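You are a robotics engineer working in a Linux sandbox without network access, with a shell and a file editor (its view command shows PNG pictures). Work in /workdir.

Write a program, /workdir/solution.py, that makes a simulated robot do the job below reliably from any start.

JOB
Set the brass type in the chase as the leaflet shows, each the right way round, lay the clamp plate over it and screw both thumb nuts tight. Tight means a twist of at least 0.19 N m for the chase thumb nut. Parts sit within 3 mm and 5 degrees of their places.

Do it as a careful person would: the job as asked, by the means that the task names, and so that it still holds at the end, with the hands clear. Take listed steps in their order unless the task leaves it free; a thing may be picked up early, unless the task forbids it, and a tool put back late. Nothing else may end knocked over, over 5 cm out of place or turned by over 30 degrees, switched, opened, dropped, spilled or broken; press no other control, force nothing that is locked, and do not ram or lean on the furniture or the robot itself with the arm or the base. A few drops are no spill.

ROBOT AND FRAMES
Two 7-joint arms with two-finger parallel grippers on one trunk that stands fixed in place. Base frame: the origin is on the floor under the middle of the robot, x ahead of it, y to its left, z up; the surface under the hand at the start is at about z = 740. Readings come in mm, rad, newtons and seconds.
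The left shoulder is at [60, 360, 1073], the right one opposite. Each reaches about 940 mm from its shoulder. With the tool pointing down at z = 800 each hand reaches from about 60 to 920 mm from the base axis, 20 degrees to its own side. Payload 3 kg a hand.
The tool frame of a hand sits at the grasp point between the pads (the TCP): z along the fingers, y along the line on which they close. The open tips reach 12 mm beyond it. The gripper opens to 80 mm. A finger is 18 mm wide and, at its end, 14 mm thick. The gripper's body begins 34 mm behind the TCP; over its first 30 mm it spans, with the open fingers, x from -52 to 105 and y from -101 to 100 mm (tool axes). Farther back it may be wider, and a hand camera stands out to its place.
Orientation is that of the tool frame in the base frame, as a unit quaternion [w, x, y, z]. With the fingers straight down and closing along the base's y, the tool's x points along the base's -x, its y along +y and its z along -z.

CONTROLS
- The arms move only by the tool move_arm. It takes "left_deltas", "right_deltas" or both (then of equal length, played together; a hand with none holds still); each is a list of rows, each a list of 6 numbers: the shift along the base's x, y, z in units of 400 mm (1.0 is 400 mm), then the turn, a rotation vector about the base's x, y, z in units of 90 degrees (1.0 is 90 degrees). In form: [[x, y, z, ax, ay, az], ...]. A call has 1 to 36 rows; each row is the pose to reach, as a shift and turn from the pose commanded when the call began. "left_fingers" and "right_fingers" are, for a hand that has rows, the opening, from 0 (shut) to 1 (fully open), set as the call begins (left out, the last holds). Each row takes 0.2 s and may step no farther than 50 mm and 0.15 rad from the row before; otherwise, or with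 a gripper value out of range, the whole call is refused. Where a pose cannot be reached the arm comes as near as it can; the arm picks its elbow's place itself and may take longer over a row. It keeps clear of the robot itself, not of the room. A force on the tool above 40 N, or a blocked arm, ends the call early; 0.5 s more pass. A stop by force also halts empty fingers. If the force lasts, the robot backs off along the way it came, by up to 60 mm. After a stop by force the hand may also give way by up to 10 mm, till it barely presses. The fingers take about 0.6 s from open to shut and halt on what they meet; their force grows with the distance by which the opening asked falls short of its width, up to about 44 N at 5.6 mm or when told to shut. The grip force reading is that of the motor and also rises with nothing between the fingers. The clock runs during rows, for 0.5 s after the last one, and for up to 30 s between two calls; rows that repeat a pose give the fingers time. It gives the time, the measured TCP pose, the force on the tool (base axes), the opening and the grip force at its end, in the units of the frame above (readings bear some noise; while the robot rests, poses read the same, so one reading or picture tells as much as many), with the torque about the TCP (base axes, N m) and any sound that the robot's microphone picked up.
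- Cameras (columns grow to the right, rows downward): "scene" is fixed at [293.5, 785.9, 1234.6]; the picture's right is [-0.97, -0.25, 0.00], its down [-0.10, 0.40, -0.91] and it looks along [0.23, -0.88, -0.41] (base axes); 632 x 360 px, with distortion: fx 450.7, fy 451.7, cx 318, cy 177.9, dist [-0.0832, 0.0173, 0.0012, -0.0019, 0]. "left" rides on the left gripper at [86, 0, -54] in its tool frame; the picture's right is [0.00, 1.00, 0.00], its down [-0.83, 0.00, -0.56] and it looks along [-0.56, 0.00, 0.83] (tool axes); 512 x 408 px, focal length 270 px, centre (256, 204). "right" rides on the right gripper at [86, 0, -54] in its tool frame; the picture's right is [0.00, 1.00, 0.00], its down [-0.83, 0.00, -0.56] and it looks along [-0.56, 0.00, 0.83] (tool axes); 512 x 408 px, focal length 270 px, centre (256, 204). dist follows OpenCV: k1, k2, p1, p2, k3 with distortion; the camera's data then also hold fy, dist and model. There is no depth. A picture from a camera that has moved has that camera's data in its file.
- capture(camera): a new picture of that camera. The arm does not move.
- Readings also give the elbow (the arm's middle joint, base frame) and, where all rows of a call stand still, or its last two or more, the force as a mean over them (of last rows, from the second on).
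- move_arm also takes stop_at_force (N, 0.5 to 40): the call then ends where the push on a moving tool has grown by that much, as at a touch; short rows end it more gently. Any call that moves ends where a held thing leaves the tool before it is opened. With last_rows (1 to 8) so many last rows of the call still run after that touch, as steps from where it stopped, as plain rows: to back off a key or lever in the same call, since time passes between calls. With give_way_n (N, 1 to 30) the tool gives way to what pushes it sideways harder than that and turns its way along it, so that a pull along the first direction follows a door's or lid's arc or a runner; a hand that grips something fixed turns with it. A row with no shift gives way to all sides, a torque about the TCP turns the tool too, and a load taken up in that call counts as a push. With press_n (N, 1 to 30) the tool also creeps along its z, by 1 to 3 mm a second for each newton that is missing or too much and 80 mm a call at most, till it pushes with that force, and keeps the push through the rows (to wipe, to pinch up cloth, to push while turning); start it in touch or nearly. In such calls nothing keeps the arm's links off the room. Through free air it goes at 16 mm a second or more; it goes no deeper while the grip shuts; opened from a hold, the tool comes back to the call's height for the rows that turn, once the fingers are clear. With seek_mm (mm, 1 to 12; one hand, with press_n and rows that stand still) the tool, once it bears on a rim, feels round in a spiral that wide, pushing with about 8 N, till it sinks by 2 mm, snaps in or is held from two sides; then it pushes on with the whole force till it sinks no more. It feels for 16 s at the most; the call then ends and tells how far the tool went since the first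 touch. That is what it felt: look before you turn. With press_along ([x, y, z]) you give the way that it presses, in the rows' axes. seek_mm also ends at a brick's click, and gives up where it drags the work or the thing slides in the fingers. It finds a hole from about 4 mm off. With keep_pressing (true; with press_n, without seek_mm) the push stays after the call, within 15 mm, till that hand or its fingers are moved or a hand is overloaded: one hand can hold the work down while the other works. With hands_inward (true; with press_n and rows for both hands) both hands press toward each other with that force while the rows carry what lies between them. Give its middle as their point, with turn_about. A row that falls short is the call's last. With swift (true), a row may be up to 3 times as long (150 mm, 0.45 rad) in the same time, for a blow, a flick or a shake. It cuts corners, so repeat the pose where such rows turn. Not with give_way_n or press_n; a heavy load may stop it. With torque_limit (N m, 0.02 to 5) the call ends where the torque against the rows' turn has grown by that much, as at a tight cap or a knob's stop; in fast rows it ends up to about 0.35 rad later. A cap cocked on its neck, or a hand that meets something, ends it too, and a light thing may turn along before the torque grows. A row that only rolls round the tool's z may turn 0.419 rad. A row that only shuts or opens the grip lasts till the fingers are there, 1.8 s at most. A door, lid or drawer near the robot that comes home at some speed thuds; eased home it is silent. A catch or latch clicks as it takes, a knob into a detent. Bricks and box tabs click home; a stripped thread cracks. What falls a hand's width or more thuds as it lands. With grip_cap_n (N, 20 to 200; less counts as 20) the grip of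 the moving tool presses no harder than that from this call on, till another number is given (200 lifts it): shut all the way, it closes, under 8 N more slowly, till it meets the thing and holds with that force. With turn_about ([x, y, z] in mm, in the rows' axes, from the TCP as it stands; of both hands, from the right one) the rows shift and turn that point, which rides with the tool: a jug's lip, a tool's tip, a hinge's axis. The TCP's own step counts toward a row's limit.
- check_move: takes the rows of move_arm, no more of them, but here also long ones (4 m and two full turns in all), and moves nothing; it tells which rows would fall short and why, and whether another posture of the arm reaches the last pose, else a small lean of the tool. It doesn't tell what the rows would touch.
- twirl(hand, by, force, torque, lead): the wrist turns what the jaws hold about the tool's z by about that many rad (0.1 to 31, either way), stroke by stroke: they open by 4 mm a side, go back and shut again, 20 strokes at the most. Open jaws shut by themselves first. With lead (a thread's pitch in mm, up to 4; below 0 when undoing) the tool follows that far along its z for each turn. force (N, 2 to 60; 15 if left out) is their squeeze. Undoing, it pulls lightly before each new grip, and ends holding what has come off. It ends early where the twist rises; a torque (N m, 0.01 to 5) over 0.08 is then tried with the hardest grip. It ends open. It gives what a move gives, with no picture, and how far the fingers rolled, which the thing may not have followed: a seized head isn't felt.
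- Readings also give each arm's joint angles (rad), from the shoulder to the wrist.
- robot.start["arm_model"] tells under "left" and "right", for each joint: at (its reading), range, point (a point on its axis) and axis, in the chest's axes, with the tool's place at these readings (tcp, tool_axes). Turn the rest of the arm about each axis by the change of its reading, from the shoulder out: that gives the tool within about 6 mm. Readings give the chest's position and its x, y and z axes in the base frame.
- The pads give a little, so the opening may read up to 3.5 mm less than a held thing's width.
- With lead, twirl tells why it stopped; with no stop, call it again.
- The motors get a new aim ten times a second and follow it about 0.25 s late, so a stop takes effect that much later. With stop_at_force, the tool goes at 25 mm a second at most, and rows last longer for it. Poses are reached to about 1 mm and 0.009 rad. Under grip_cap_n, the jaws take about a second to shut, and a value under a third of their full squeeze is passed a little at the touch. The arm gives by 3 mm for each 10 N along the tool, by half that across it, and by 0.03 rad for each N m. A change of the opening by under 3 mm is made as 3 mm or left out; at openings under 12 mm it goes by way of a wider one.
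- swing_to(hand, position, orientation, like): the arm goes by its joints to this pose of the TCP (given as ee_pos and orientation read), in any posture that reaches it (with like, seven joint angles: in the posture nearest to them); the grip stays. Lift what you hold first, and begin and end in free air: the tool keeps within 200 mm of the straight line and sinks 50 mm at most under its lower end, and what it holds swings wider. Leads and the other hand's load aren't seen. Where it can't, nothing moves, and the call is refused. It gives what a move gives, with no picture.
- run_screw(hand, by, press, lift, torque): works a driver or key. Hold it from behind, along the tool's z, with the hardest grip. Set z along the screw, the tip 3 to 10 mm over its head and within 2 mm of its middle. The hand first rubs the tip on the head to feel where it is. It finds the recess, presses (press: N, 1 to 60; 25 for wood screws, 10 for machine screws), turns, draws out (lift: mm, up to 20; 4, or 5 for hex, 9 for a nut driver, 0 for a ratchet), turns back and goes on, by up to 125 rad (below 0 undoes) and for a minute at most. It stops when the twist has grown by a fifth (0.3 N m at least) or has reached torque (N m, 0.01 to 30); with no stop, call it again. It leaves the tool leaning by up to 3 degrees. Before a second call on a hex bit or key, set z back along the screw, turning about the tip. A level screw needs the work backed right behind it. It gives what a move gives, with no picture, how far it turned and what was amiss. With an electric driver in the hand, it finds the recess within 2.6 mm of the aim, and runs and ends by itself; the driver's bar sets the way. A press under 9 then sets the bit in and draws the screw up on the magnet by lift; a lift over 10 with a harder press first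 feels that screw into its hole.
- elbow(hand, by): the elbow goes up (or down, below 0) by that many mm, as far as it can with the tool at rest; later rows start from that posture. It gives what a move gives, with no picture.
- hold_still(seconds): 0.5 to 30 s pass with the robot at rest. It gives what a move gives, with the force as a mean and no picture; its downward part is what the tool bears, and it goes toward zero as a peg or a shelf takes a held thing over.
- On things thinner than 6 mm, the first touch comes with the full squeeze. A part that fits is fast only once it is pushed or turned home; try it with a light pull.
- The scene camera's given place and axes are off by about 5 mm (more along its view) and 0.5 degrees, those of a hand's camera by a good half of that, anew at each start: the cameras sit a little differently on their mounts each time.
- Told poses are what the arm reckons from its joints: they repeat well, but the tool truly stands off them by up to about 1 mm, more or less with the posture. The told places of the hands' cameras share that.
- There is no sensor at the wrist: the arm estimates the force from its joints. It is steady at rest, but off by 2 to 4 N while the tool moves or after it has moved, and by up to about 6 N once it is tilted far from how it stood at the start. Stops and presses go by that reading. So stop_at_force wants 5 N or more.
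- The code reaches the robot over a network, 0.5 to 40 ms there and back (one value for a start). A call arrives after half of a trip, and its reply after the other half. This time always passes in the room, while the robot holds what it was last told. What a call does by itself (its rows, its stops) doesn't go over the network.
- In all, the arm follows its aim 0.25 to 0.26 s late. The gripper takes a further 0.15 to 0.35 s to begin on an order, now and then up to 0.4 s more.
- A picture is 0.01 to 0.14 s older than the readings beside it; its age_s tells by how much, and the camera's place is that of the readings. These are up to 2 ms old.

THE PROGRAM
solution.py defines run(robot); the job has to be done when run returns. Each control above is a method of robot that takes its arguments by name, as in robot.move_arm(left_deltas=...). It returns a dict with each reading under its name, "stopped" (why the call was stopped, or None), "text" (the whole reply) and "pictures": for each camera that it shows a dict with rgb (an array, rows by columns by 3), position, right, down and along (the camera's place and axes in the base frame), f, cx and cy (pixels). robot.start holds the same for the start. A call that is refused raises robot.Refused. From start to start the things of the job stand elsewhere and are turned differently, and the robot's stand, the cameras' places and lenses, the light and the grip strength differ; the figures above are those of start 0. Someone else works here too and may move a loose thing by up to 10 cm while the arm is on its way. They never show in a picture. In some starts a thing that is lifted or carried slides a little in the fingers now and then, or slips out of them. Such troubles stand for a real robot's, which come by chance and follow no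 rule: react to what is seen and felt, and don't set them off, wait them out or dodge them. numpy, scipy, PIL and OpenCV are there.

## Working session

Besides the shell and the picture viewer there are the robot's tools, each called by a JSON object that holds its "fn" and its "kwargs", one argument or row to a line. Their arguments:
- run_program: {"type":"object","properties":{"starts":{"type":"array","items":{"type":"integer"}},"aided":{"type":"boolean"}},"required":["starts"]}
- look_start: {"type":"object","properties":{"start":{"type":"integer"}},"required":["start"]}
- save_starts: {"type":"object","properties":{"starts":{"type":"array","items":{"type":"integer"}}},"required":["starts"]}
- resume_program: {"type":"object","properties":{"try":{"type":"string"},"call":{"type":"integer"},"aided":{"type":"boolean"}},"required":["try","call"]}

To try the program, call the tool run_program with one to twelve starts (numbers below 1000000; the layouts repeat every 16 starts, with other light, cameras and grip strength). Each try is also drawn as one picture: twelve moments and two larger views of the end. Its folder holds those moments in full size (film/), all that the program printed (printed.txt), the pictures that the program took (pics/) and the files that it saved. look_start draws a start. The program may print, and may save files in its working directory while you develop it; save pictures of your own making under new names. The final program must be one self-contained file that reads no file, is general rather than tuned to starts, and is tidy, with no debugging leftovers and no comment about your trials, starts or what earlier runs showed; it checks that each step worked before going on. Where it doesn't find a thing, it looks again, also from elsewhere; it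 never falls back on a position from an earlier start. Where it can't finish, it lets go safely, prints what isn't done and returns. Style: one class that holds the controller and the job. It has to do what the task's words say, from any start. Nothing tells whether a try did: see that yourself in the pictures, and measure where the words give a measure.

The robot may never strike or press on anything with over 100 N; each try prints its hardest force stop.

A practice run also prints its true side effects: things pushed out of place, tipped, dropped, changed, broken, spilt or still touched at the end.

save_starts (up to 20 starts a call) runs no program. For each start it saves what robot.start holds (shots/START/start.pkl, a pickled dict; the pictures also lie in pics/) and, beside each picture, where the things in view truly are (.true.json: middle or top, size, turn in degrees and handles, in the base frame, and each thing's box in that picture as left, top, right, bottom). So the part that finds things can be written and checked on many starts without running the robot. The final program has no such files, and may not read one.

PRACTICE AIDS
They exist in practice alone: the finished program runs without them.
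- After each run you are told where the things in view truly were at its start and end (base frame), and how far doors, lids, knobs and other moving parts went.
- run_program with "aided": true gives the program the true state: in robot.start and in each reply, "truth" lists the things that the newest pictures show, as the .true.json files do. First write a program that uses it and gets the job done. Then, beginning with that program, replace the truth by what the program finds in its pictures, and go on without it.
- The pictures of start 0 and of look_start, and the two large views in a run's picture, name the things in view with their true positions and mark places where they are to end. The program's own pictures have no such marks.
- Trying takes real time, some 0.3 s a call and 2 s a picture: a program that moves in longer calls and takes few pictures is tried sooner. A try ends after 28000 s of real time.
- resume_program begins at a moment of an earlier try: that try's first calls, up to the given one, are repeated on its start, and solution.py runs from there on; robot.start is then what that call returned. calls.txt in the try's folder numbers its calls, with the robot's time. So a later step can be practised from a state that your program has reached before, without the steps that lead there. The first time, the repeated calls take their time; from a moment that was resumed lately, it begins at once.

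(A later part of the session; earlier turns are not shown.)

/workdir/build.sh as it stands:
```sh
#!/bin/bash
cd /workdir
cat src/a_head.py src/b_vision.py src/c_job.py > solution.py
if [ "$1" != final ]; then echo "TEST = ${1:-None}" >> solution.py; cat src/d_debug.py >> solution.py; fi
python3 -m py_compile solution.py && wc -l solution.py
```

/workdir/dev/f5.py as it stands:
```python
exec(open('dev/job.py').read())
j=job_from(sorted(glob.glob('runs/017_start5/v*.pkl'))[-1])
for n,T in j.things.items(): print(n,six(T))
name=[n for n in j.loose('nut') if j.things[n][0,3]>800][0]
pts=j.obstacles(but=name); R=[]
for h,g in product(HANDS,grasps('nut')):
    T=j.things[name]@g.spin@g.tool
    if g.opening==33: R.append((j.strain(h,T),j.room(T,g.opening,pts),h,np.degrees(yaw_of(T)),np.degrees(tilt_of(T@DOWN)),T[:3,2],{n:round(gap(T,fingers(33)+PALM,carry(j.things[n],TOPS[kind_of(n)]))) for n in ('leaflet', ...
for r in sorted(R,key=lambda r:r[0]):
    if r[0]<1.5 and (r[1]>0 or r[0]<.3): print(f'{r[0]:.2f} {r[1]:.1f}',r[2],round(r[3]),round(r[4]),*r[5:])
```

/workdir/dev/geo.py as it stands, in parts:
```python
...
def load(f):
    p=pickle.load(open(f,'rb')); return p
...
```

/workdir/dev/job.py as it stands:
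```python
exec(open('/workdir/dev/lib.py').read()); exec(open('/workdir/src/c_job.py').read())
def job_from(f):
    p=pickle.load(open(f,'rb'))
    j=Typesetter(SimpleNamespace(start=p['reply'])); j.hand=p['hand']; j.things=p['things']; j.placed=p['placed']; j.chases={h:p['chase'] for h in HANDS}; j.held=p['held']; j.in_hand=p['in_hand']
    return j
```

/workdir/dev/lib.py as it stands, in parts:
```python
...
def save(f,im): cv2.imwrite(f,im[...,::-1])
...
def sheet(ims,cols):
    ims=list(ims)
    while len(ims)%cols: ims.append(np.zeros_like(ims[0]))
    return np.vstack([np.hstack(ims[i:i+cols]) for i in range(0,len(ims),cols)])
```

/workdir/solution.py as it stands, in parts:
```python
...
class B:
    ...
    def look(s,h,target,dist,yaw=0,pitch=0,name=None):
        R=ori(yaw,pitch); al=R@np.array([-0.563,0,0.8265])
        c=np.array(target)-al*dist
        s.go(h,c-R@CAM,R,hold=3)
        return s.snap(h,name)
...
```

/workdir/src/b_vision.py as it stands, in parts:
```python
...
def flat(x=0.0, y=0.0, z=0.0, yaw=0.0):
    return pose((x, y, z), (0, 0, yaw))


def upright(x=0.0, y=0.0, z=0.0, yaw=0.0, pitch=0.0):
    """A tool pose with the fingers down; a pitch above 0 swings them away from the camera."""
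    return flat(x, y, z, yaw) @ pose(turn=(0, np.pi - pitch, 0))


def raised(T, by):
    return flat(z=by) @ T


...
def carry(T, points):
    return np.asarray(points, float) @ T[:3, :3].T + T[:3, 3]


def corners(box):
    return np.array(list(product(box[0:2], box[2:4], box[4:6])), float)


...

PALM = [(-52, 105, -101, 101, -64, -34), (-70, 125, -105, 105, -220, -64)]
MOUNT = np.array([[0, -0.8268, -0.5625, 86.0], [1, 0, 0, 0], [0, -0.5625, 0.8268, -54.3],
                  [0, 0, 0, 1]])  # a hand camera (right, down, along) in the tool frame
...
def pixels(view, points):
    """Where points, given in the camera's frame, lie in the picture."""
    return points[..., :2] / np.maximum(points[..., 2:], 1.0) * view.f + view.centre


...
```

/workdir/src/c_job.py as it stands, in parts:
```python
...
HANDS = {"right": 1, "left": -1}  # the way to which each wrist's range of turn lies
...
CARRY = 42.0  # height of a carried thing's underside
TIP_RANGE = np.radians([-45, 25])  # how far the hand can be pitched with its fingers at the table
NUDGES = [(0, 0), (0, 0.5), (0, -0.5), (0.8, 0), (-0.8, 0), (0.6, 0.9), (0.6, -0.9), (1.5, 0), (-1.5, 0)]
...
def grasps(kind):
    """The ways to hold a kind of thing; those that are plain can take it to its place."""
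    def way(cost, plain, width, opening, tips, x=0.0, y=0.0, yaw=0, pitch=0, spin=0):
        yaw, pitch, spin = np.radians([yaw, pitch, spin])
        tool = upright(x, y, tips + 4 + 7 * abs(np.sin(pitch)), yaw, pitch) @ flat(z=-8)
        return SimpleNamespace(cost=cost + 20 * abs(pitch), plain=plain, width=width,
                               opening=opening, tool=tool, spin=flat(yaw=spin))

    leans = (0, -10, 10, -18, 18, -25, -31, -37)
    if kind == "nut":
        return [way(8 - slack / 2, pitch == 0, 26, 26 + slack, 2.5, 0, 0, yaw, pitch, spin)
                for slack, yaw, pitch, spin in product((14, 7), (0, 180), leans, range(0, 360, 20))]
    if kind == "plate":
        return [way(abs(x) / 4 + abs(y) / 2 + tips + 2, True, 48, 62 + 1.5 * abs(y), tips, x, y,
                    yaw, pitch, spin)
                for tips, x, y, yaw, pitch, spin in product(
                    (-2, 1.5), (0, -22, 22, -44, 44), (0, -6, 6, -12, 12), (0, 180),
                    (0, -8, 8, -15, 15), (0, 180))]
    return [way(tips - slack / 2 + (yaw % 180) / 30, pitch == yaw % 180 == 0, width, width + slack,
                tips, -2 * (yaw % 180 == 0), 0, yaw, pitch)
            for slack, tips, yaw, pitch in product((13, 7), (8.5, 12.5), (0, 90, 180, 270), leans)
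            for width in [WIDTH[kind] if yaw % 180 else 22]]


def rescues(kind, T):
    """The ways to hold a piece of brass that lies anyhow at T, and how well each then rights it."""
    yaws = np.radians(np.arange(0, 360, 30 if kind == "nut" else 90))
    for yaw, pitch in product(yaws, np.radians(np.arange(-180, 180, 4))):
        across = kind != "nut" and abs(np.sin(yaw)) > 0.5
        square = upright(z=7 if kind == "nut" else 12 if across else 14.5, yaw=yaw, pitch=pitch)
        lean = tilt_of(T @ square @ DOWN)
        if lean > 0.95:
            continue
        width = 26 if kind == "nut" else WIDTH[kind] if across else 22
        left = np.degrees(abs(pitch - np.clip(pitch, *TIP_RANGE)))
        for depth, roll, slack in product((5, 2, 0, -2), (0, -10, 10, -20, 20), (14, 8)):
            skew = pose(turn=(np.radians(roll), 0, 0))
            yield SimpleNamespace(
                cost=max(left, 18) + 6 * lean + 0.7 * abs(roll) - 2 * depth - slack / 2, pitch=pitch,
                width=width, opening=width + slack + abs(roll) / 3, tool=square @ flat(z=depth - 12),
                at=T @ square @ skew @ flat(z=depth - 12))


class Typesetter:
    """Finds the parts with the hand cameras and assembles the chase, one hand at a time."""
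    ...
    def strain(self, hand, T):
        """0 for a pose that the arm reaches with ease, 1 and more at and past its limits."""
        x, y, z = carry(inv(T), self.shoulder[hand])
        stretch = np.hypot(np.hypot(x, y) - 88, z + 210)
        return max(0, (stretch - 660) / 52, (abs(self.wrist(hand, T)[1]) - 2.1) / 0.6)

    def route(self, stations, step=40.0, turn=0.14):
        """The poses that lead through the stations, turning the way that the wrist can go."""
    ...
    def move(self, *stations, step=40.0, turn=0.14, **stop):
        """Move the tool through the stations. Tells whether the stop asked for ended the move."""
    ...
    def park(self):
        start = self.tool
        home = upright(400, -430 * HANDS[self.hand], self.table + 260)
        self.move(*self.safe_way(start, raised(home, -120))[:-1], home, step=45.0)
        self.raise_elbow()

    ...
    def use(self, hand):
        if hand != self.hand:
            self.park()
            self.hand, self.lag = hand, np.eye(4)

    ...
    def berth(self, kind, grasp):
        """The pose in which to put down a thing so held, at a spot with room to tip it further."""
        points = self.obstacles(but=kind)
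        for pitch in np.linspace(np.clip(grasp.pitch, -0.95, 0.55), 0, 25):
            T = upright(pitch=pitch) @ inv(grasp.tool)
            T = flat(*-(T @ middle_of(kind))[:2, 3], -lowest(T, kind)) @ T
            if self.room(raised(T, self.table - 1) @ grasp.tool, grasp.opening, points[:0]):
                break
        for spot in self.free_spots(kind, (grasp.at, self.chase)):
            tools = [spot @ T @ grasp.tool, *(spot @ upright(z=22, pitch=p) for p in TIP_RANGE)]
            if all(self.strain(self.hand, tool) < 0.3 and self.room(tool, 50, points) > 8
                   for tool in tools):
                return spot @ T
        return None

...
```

View /workdir/runs/017_start5/film.png

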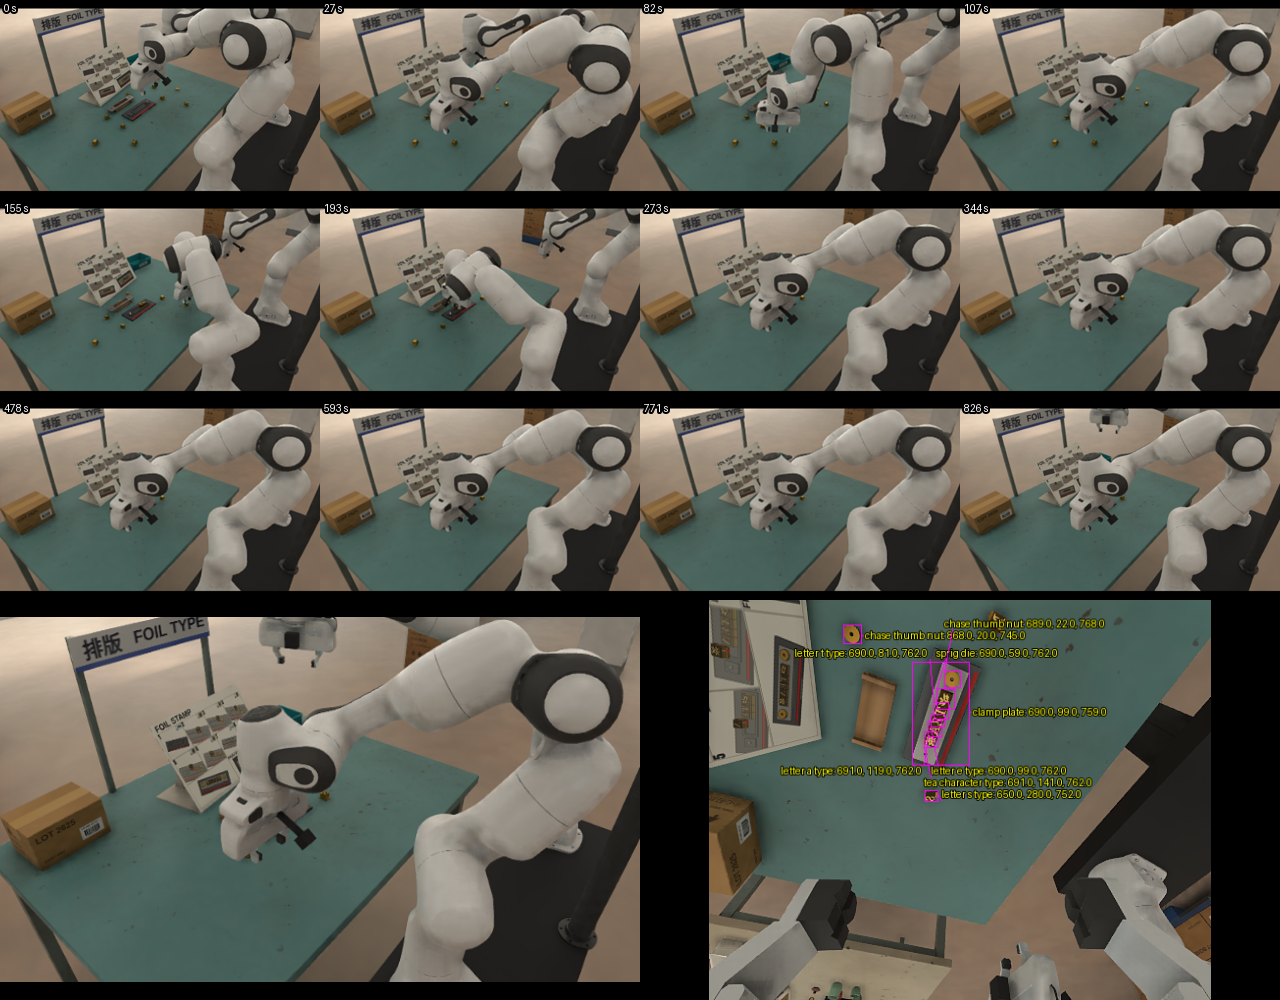

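```bash
cd /workdir && python3 - <<'E'
p='src/c_job.py'; s=open(p).read()
s=s.replace("leans = (0, -10, 10, -18, 18, -25, -31, -37)","leans = (0, -10, 10, -18, 18, -25, -31, -37, -42, -46)")
s=s.replace('''        return [way(8 - slack / 2, pitch == 0, 26, 26 + slack, 2.5, 0, 0, yaw, pitch, spin)
                for slack, yaw, pitch, spin in product((14, 7), (0, 180), leans, range(0, 360, 20))]''','''        return [way(8 - slack / 2, pitch == 0, 26, 26 + slack, 2.5, 0, 0, 0, pitch, spin)
                for slack, pitch, spin in product((14, 7), leans, range(0, 360, 10))]''')
open(p,'w').write(s)
E
python3 dev/f5.py | sed -n 14,40p
```

```text
1.00 1.3 left 160 31 [ 0.48 -0.18 -0.86] {'leaflet': 15, 'rest': 1}
1.01 1.3 left 150 31 [ 0.45 -0.26 -0.86] {'leaflet': 8, 'rest': 1}
1.03 1.3 left 170 31 [ 0.51 -0.09 -0.86] {'leaflet': 24, 'rest': 1}
1.04 0.5 right -150 46 [ 0.62  0.36 -0.69] {'leaflet': 52, 'rest': 1}
1.06 1.3 left 140 31 [ 0.39 -0.33 -0.86] {'leaflet': 5, 'rest': 1}
1.07 2.5 right -150 42 [ 0.58  0.33 -0.74] {'leaflet': 45, 'rest': 3}
1.10 4.4 right -140 42 [ 0.51  0.43 -0.74] {'leaflet': 34, 'rest': 13}
1.11 2.1 left 180 31 [ 0.52 -0.   -0.86] {'leaflet': 37, 'rest': 2}
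1.15 1.3 right -130 46 [ 0.46  0.55 -0.69] {'leaflet': 32, 'rest': 24}
1.15 5.2 right -150 37 [ 0.52  0.3  -0.8 ] {'leaflet': 35, 'rest': 5}
1.18 6.4 right -130 42 [ 0.43  0.51 -0.74] {'leaflet': 26, 'rest': 25}
1.19 11.4 right -140 37 [ 0.46  0.39 -0.8 ] {'leaflet': 25, 'rest': 15}
1.21 4.2 left 160 25 [ 0.4  -0.14 -0.91] {'leaflet': 4, 'rest': 8}
1.22 0.4 left 150 25 [ 0.37 -0.21 -0.91] {'leaflet': 0, 'rest': 8}
1.22 1.4 left 130 31 [ 0.33 -0.39 -0.86] {'leaflet': 5, 'rest': 1}
1.23 1.3 left -170 31 [ 0.51  0.09 -0.86] {'leaflet': 50, 'rest': 1}
1.24 7.5 left 170 25 [ 0.42 -0.07 -0.91] {'leaflet': 14, 'rest': 8}
1.28 11.0 right -130 37 [ 0.39  0.46 -0.8 ] {'leaflet': 18, 'rest': 25}
1.31 8.8 right -150 31 [ 0.45  0.26 -0.86] {'leaflet': 24, 'rest': 9}
1.31 7.6 left 180 25 [ 0.42 -0.   -0.91] {'leaflet': 25, 'rest': 8}
1.31 1.4 right -160 31 [ 0.48  0.18 -0.86] {'leaflet': 36, 'rest': 1}
1.35 14.7 right -140 31 [ 0.39  0.33 -0.86] {'leaflet': 15, 'rest': 17}
1.35 1.3 right -170 31 [ 0.51  0.09 -0.86] {'leaflet': 50, 'rest': 1}
1.40 1.4 left -160 31 [ 0.48  0.18 -0.86] {'leaflet': 36, 'rest': 1}
1.41 0.5 left -150 46 [ 0.62  0.36 -0.69] {'leaflet': 52, 'rest': 1}
1.42 7.5 left -170 25 [ 0.42  0.07 -0.91] {'leaflet': 38, 'rest': 8}
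1.44 7.4 right -130 31 [ 0.33  0.39 -0.86] {'leaflet': 7, 'rest': 24}
```

```bash
cd /workdir && ./build.sh final >/dev/null && cat >> solution.py <<'E'


def run(robot):
    import pickle
    j = Typesetter(robot)
    j.park()
    j.hand = "left"
    for hand, yaws, leans in (("left", (160, 170, 180), (22, 25, 28, 31, 34)), ("right", (-140, -150), (34, 37, 40, 43))):
        j.use(hand)
        j.move(upright(700, 150 * -HANDS[hand], 950, np.radians(yaws[0]), -0.5))
        for yaw, lean in product(yaws, leans):
            p = np.radians(lean)
            T = upright(868, 20, 740 + 6.5 + 7 * np.sin(p), np.radians(yaw), -p) @ flat(z=-8)
            rows = j.rows(j.route([j.commanded, raised(T, 60), T], step=300, turn=1.2))
            t = robot.check_move(**{f"{hand}_deltas": rows})["text"]
            print(hand, yaw, lean, round(j.strain(hand, T), 2), t[:150].replace("\n", " "))
    j.use("left")
    j.move(upright(520, 60, 900, np.pi / 2))
    T = j.tool
    j.hand = "right"
    for k, (d, yaw, pitch) in enumerate(((260, 100, 45), (260, 60, 50))):
        eye = upright(520, 60, 950, np.radians(yaw), np.radians(pitch))
        eye[:3, :3] = eye[:3, :3] @ MOUNT[:3, :3]
        for hy in (np.pi / 2, np.pi, 0.0):
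            j.hand = "left"; j.move(upright(520, 60, 900, hy)); T = j.tool; j.hand = "right"
            try:
                j.move(eye @ flat(z=-d - 60) @ inv(MOUNT))
            except RuntimeError as e:
                print(e)
            v = j.look()
            pickle.dump((v.rgb, v.eye, v.f, v.centre, T), open(f"hand{k}_{round(np.degrees(hy))}.pkl", "wb"))
        break
E
sed -i 's/((260, 100, 45), (260, 60, 50))/((260, -90, 50),)/' solution.py; python3 - <<'E'
exec(open('/workdir/dev/lib.py').read())
eye = upright(520, 60, 950, np.radians(-90), np.radians(50)); eye[:3, :3] = eye[:3, :3] @ MOUNT[:3, :3]
T=eye @ flat(z=-320) @ inv(MOUNT); print(eye[:3,2],T[:3,3],T[:3,2])
eye = upright(520, 60, 950, np.radians(90), np.radians(50)); eye[:3, :3] = eye[:3, :3] @ MOUNT[:3, :3]
T=eye @ flat(z=-320) @ inv(MOUNT); print(eye[:3,2],T[:3,3],T[:3,2])
E
```

```text
[ 0.   -0.99 -0.1 ] [ 520.    281.5  1013.15] [ 0.   -0.77 -0.64]
[ 0.    0.99 -0.1 ] [ 520.   -161.5  1013.15] [ 0.    0.77 -0.64]
```

```bash
cd /workdir && sed -i 's/((260, -90, 50),)/((260, 90, 50),)/' solution.py && tail -5 solution.py
```

```text
            except RuntimeError as e:
                print(e)
            v = j.look()
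            pickle.dump((v.rgb, v.eye, v.f, v.centre, T), open(f"hand{k}_{round(np.degrees(hy))}.pkl", "wb"))
        break
```

{"fn": "resume_program", "kwargs": {
  "try": "017_start5",
  "call": 511,
  "aided": true
}}

```text
start 5: the program ran to its end; ended at 845 s after 47 calls; force stops 0; side effects: none; picture: runs/019_start5/film.png
truly, at the start (base frame, mm): sprig die middle [783.0, -159.0, 752.0], turned 15.0 degrees; letter t type middle [512.0, 333.0, 752.0], turned 8.0 degrees; letter e type middle [486.0, -116.0, 752.0], turned -14.0 degrees; letter a type middle [780.0, 281.0, 752.0], turned 160.0 degrees; tea character type middle [671.0, 456.0, 752.0], turned 24.0 degrees; clamp plate middle [810.0, 140.0, 761.0], turned -90.0 degrees; chase thumb nut middle [868.0, 20.0, 745.0], turned -129.0 degrees; chase thumb nut middle [638.0, -239.0, 745.0], turned -35.0 degrees; letter n type middle [650.0, -80.0, 752.0], turned -94.0 degrees; letter s type middle [650.0, 280.0, 752.0], turned -76.0 degrees; type chase middle [690.0, 100.0, 754.0], turned -90.0 degrees
truly, at the end (base frame, mm): sprig die middle [690.0, 59.0, 762.0], turned -91.0 degrees; letter t type middle [690.0, 81.0, 762.0], turned -91.0 degrees; letter e type middle [690.0, 99.0, 762.0], turned -90.0 degrees; letter a type middle [691.0, 119.0, 762.0], turned -90.0 degrees; tea character type middle [691.0, 141.0, 762.0], turned -91.0 degrees; clamp plate middle [690.0, 99.0, 759.0], turned -91.0 degrees; chase thumb nut middle [868.0, 20.0, 745.0], turned -129.0 degrees; chase thumb nut middle [689.0, 22.0, 768.0], turned 10.0 degrees; type chase middle [690.0, 100.0, 754.0], turned -91.0 degrees; letter n type middle [650.0, -80.0, 752.0], turned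 -94.0 degrees; letter s type middle [650.0, 280.0, 752.0], turned -76.0 degrees
left 160 22 1.35 left hand would fall short: row 2 (row 2: the arm is stretched; short by 50.0 mm and 0.0 rad; no clear posture reaches the last pose from here)
left 160 25 1.22 left hand would fall short: row 2 (row 2: the arm is stretched; short by 18.0 mm and 0.0 rad; no clear posture reaches the last pose from here)
left 160 28 1.11 every row is in reach
left 160 31 1.01 every row is in reach
left 160 34 0.93 every row is in reach
left 170 22 1.38 left hand would fall short: row 1, 2 (row 1: the arm is stretched; short by 3.0 mm and 0.0 rad; no clear posture reaches the last pose from here)
left 170 25 1.25 left hand would fall short: row 2 (row 2: the arm is stretched; short by 21.0 mm and 0.0 rad; no clear posture reaches the last pose from here)
left 170 28 1.14 every row is in reach
left 170 31 1.04 every row is in reach
left 170 34 0.96 every row is in reach
left 180 22 1.44 left hand would fall short: row 1, 2 (row 1: the arm is stretched; short by 7.0 mm and 0.0 rad; no clear posture reaches the last pose from here)
left 180 25 1.32 left hand would fall short: row 2 (row 2: the arm is stretched; short by 41.0 mm and 0.0 rad; no clear posture reaches the last pose from here)
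left 180 28 1.21 left hand would fall short: row 2 (row 2: the arm is stretched; short by 11.0 mm and 0.0 rad; no clear posture reaches the last pose from here)
left 180 31 1.12 every row is in reach
left 180 34 1.03 every row is in reach
right -140 34 1.27 right hand would fall short: row 2 (row 2: the arm is stretched; short by 30.0 mm and 0.0 rad; no clear posture reaches the last pose from here)
right -140 37 1.2 right hand would fall short: row 2 (row 2: the arm is stretched; short by 19.0 mm and 0.0 rad; no clear posture reaches the last pose from here)
right -140 40 1.14 right hand would fall short: row 2 (row 2: the arm is stretched; short by 5.0 mm and 0.0 rad; no clear posture reaches the last pose from here)
right -140 43 1.09 every row is in reach
right -150 34 1.23 right hand would fall short: row 2 (row 2: the arm is stretched; short by 21.0 mm and 0.0 rad; no clear posture reaches the last pose from here)
right -150 37 1.16 right hand would fall short: row 2 (row 2: the arm is stretched; short by 9.0 mm and 0.0 rad; no clear posture reaches the last pose from here)
right -150 40 1.1 every row is in reach
right -150 43 1.06 every row is in reach
```

```bash
cd /workdir && cat > dev/f6.py <<'E'
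exec(open('dev/lib.py').read())
ims=[]
for a in (90,180,0):
    rgb,eye,f,c,T=pickle.load(open(f'runs/019_start5/hand0_{a}.pkl','rb'))
    v=SimpleNamespace(f=f,centre=c)
    im=cv2.resize(np.clip(rgb,0,255).astype(np.uint8),None,fx=2,fy=2,interpolation=cv2.INTER_CUBIC)
    for box in PALM:
        P=corners(box); q=(pixels(v,carry(inv(eye)@T,P))+.5)*2
        for i in range(8):
            for k in range(i):
                if (P[i]!=P[k]).sum()==1: cv2.line(im,tuple(q[i].astype(int)),tuple(q[k].astype(int)),(255,0,255),1)
    ims.append(im[60:600,170:850])
save('/tmp/a.png',sheet(ims,3))
E
python3 dev/f6.py
```

```text
(no output)
```

View /tmp/a.png

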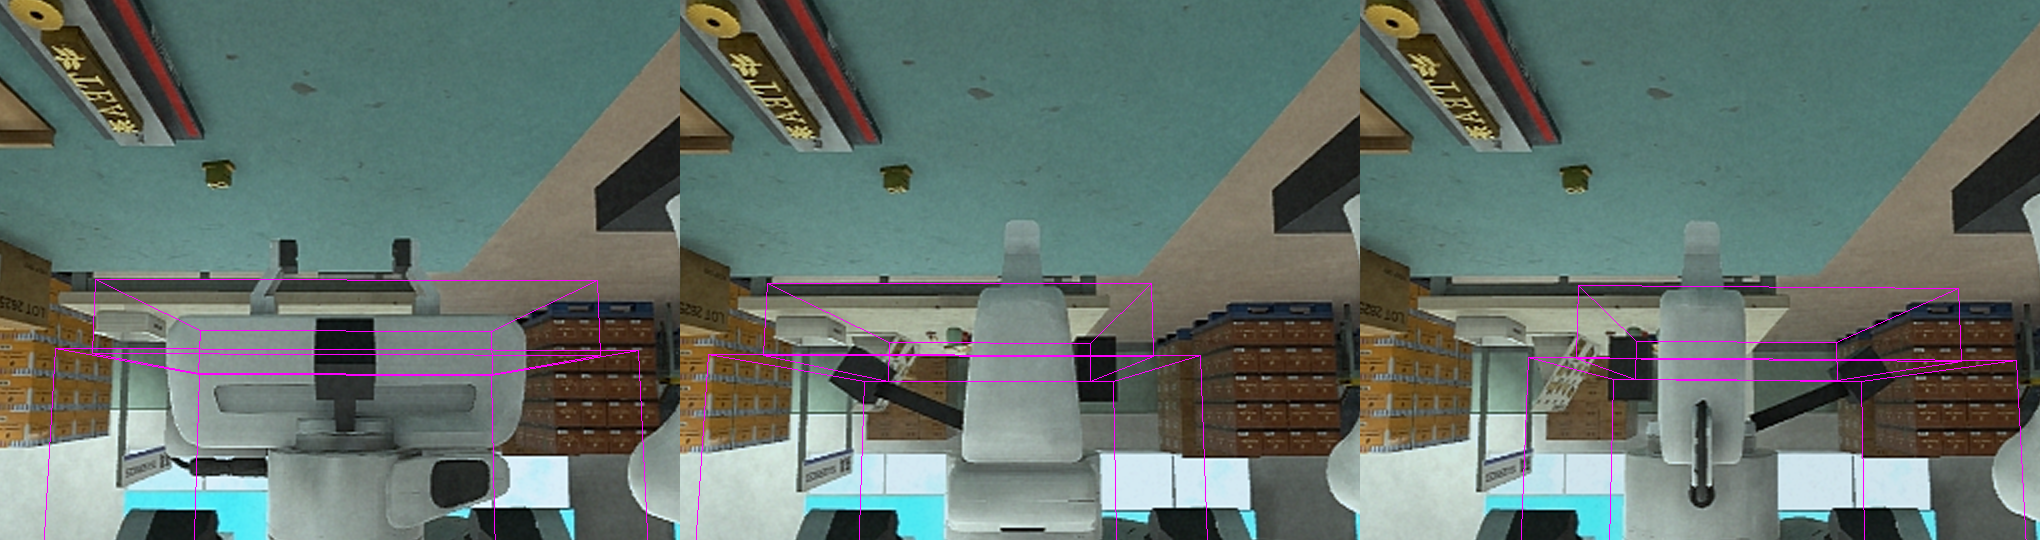

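```bash
cd /workdir && python3 - <<'E'
def rep(a,b,n=1):
    global s
    assert s.count(a)==n,(s.count(a),a)
    s=s.replace(a,b)
p='src/b_vision.py'; s=open(p).read()
rep('''PALM = [(-52, 105, -101, 101, -64, -34), (-70, 125, -105, 105, -220, -64)]
''','''PALM = [(-25, 25, -102, 102, -60, -34), (-34, 34, -104, 104, -100, -60),  # the gripper's body
        (-53, -20, -35, 35, -100, -43), (20, 108, -22, 22, -100, -45),  # its back, and the camera
        (-70, 110, -105, 105, -220, -100)]  # the wrist
''')
open(p,'w').write(s)
p='src/c_job.py'; s=open(p).read()
rep("np.radians([-45, 25])","np.radians([-48, 30])")
rep("(stretch - 660) / 52","(stretch - 660) / 55")
rep("if lean > 0.95:","if lean > 0.9:")
rep("np.clip(grasp.pitch, -0.95, 0.55)","np.clip(grasp.pitch, -0.9, 0.6)")
rep("cost=max(left, 18)","cost=max(left, 15)")
rep("-37, -42, -46)","-37, -43)")
open(p,'w').write(s)
E
python3 dev/f5.py | sed -n 14,22p; ./build.sh "{'tumble':['sprig','E','nut','T','tea','nut','A'],'on':0.5}"
```

```text
0.73 2.1 left 170 43 [ 0.67 -0.12 -0.73] {'leaflet': 56, 'rest': 2}
0.79 7.1 left 180 43 [ 0.68 -0.   -0.73] {'leaflet': 61, 'rest': 7}
0.80 1.6 left 160 37 [ 0.57 -0.21 -0.8 ] {'leaflet': 51, 'rest': 2}
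0.81 1.5 left 150 37 [ 0.52 -0.3  -0.8 ] {'leaflet': 38, 'rest': 2}
0.83 3.7 left 170 37 [ 0.59 -0.1  -0.8 ] {'leaflet': 56, 'rest': 4}
0.90 9.2 left 180 37 [ 0.6 -0.  -0.8] {'leaflet': 61, 'rest': 9}
0.91 6.9 left -170 43 [ 0.67  0.12 -0.73] {'leaflet': 66, 'rest': 7}
0.93 1.7 left 140 37 [ 0.46 -0.39 -0.8 ] {'leaflet': 26, 'rest': 2}
0.94 8.5 left 160 31 [ 0.48 -0.18 -0.86] {'leaflet': 47, 'rest': 9}
1542 solution.py
```

{"fn": "run_program", "kwargs": {
  "starts": [1,2,6],
  "aided": true
}}

```text
start 1: the program ran to its end; ended at 864 s after 579 calls; force stops 0; side effects: none; picture: runs/020_start1/film.png
truly, at the start (base frame, mm): sprig die middle [587.0, -245.0, 752.0], turned -54.0 degrees; letter t type middle [540.0, 386.0, 752.0], turned -71.0 degrees; letter e type middle [338.0, -56.0, 752.0], turned 95.0 degrees; letter a type middle [616.0, 259.0, 752.0], turned 53.0 degrees; tea character type middle [744.0, 397.0, 752.0], turned 116.0 degrees; clamp plate middle [710.0, 140.0, 761.0], turned -90.0 degrees; chase thumb nut middle [619.0, -52.0, 745.0], turned 160.0 degrees; chase thumb nut middle [616.0, -117.0, 745.0], turned -127.0 degrees; letter n type middle [550.0, -80.0, 752.0], turned -94.0 degrees; letter s type middle [550.0, 280.0, 752.0], turned -76.0 degrees; type chase middle [590.0, 100.0, 754.0], turned -90.0 degrees
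truly, at the end (base frame, mm): sprig die middle [470.0, 89.0, 752.0], turned 89.0 degrees; letter t type middle [467.0, 299.0, 752.0], turned 120.0 degrees; letter e type middle [440.0, -27.0, 752.0], turned -88.0 degrees; letter a type middle [624.0, 328.0, 752.0], turned -121.0 degrees; tea character type middle [744.0, 323.0, 752.0], turned -127.0 degrees; clamp plate middle [710.0, 140.0, 761.0], turned -90.0 degrees; chase thumb nut middle [397.0, 181.0, 745.0], turned 167.0 degrees; chase thumb nut middle [616.0, -117.0, 745.0], turned -127.0 degrees; letter s type middle [550.0, 280.0, 752.0], turned -76.0 degrees; type chase middle [590.0, 117.0, 754.0], turned -90.0 degrees; leaflet middle [941.0, 153.0, 873.0], turned -99.0 degrees; letter n type middle [550.0, -80.0, 752.0], turned -94.0 degrees
sprig the fingers missed the sprig
sprig the fingers missed the sprig
sprig the fingers missed the sprig
sprig recovered
E the fingers missed the E
E the fingers missed the E
E the fingers missed the E
E recovered
nut recovered
T recovered
tea recovered
nut recovered
A recovered

start 2: the program ran to its end; ended at 882 s after 563 calls; force stops 0; side effects: none; picture: runs/020_start2/film.png
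truly, at the start (base frame, mm): sprig die middle [501.0, 111.0, 752.0], turned 163.0 degrees; letter t type middle [415.0, 164.0, 752.0], turned 104.0 degrees; letter e type middle [446.0, -140.0, 752.0], turned -99.0 degrees; letter a type middle [671.0, 210.0, 752.0], turned -150.0 degrees; tea character type middle [587.0, 358.0, 752.0], turned -34.0 degrees; clamp plate middle [710.0, 40.0, 761.0], turned -90.0 degrees; chase thumb nut middle [651.0, -157.0, 745.0], turned 82.0 degrees; chase thumb nut middle [697.0, -233.0, 745.0], turned -80.0 degrees; letter s type middle [550.0, 180.0, 752.0], turned -76.0 degrees; letter n type middle [550.0, -180.0, 752.0], turned -94.0 degrees; type chase middle [590.0, 0.0, 754.0], turned -90.0 degrees
truly, at the end (base frame, mm): sprig die middle [210.0, 319.0, 752.0], turned 0.0 degrees; letter t type middle [471.0, 62.0, 752.0], turned 91.0 degrees; letter e type middle [469.0, -3.0, 752.0], turned 90.0 degrees; letter a type middle [407.0, -60.0, 752.0], turned 90.0 degrees; tea character type middle [592.0, 303.0, 752.0], turned -60.0 degrees; clamp plate middle [710.0, 40.0, 761.0], turned -90.0 degrees; chase thumb nut middle [343.0, 13.0, 745.0], turned -105.0 degrees; chase thumb nut middle [697.0, -233.0, 745.0], turned -80.0 degrees; letter n type middle [550.0, -180.0, 752.0], turned -94.0 degrees; type chase middle [590.0, 0.0, 754.0], turned -90.0 degrees; letter s type middle [550.0, 180.0, 752.0], turned -76.0 degrees
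sprig the fingers missed the sprig
sprig the fingers missed the sprig
sprig the fingers missed the sprig
sprig the fingers missed the sprig
sprig the fingers missed the sprig
E recovered
nut recovered
T recovered
tea recovered
nut recovered
A recovered

start 6: the program ran to its end; ended at 861 s after 552 calls; force stops 0; side effects: gs type e on the floor; picture: runs/020_start6/film.png
truly, at the start (base frame, mm): sprig die middle [557.0, 16.0, 752.0], turned -67.0 degrees; letter t type middle [571.0, 295.0, 752.0], turned -135.0 degrees; letter e type middle [468.0, -235.0, 752.0], turned 86.0 degrees; letter a type middle [747.0, 220.0, 752.0], turned 76.0 degrees; tea character type middle [646.0, 202.0, 752.0], turned -3.0 degrees; clamp plate middle [760.0, 90.0, 761.0], turned -90.0 degrees; chase thumb nut middle [732.0, -125.0, 745.0], turned -121.0 degrees; chase thumb nut middle [668.0, -117.0, 745.0], turned 167.0 degrees; letter s type middle [600.0, 230.0, 752.0], turned -76.0 degrees; letter n type middle [600.0, -130.0, 752.0], turned -94.0 degrees; type chase middle [640.0, 50.0, 754.0], turned -90.0 degrees
truly, at the end (base frame, mm): 
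sprig recovered
E the fingers missed the E
E the fingers missed the E
E the fingers missed the E
E the fingers missed the E
E the fingers missed the E
tumble setup the left arm fell short
nut the left arm fell short
nut recovered
T recovered
tea recovered
nut FAILED no hand can take the nut as it lies
A recovered
```

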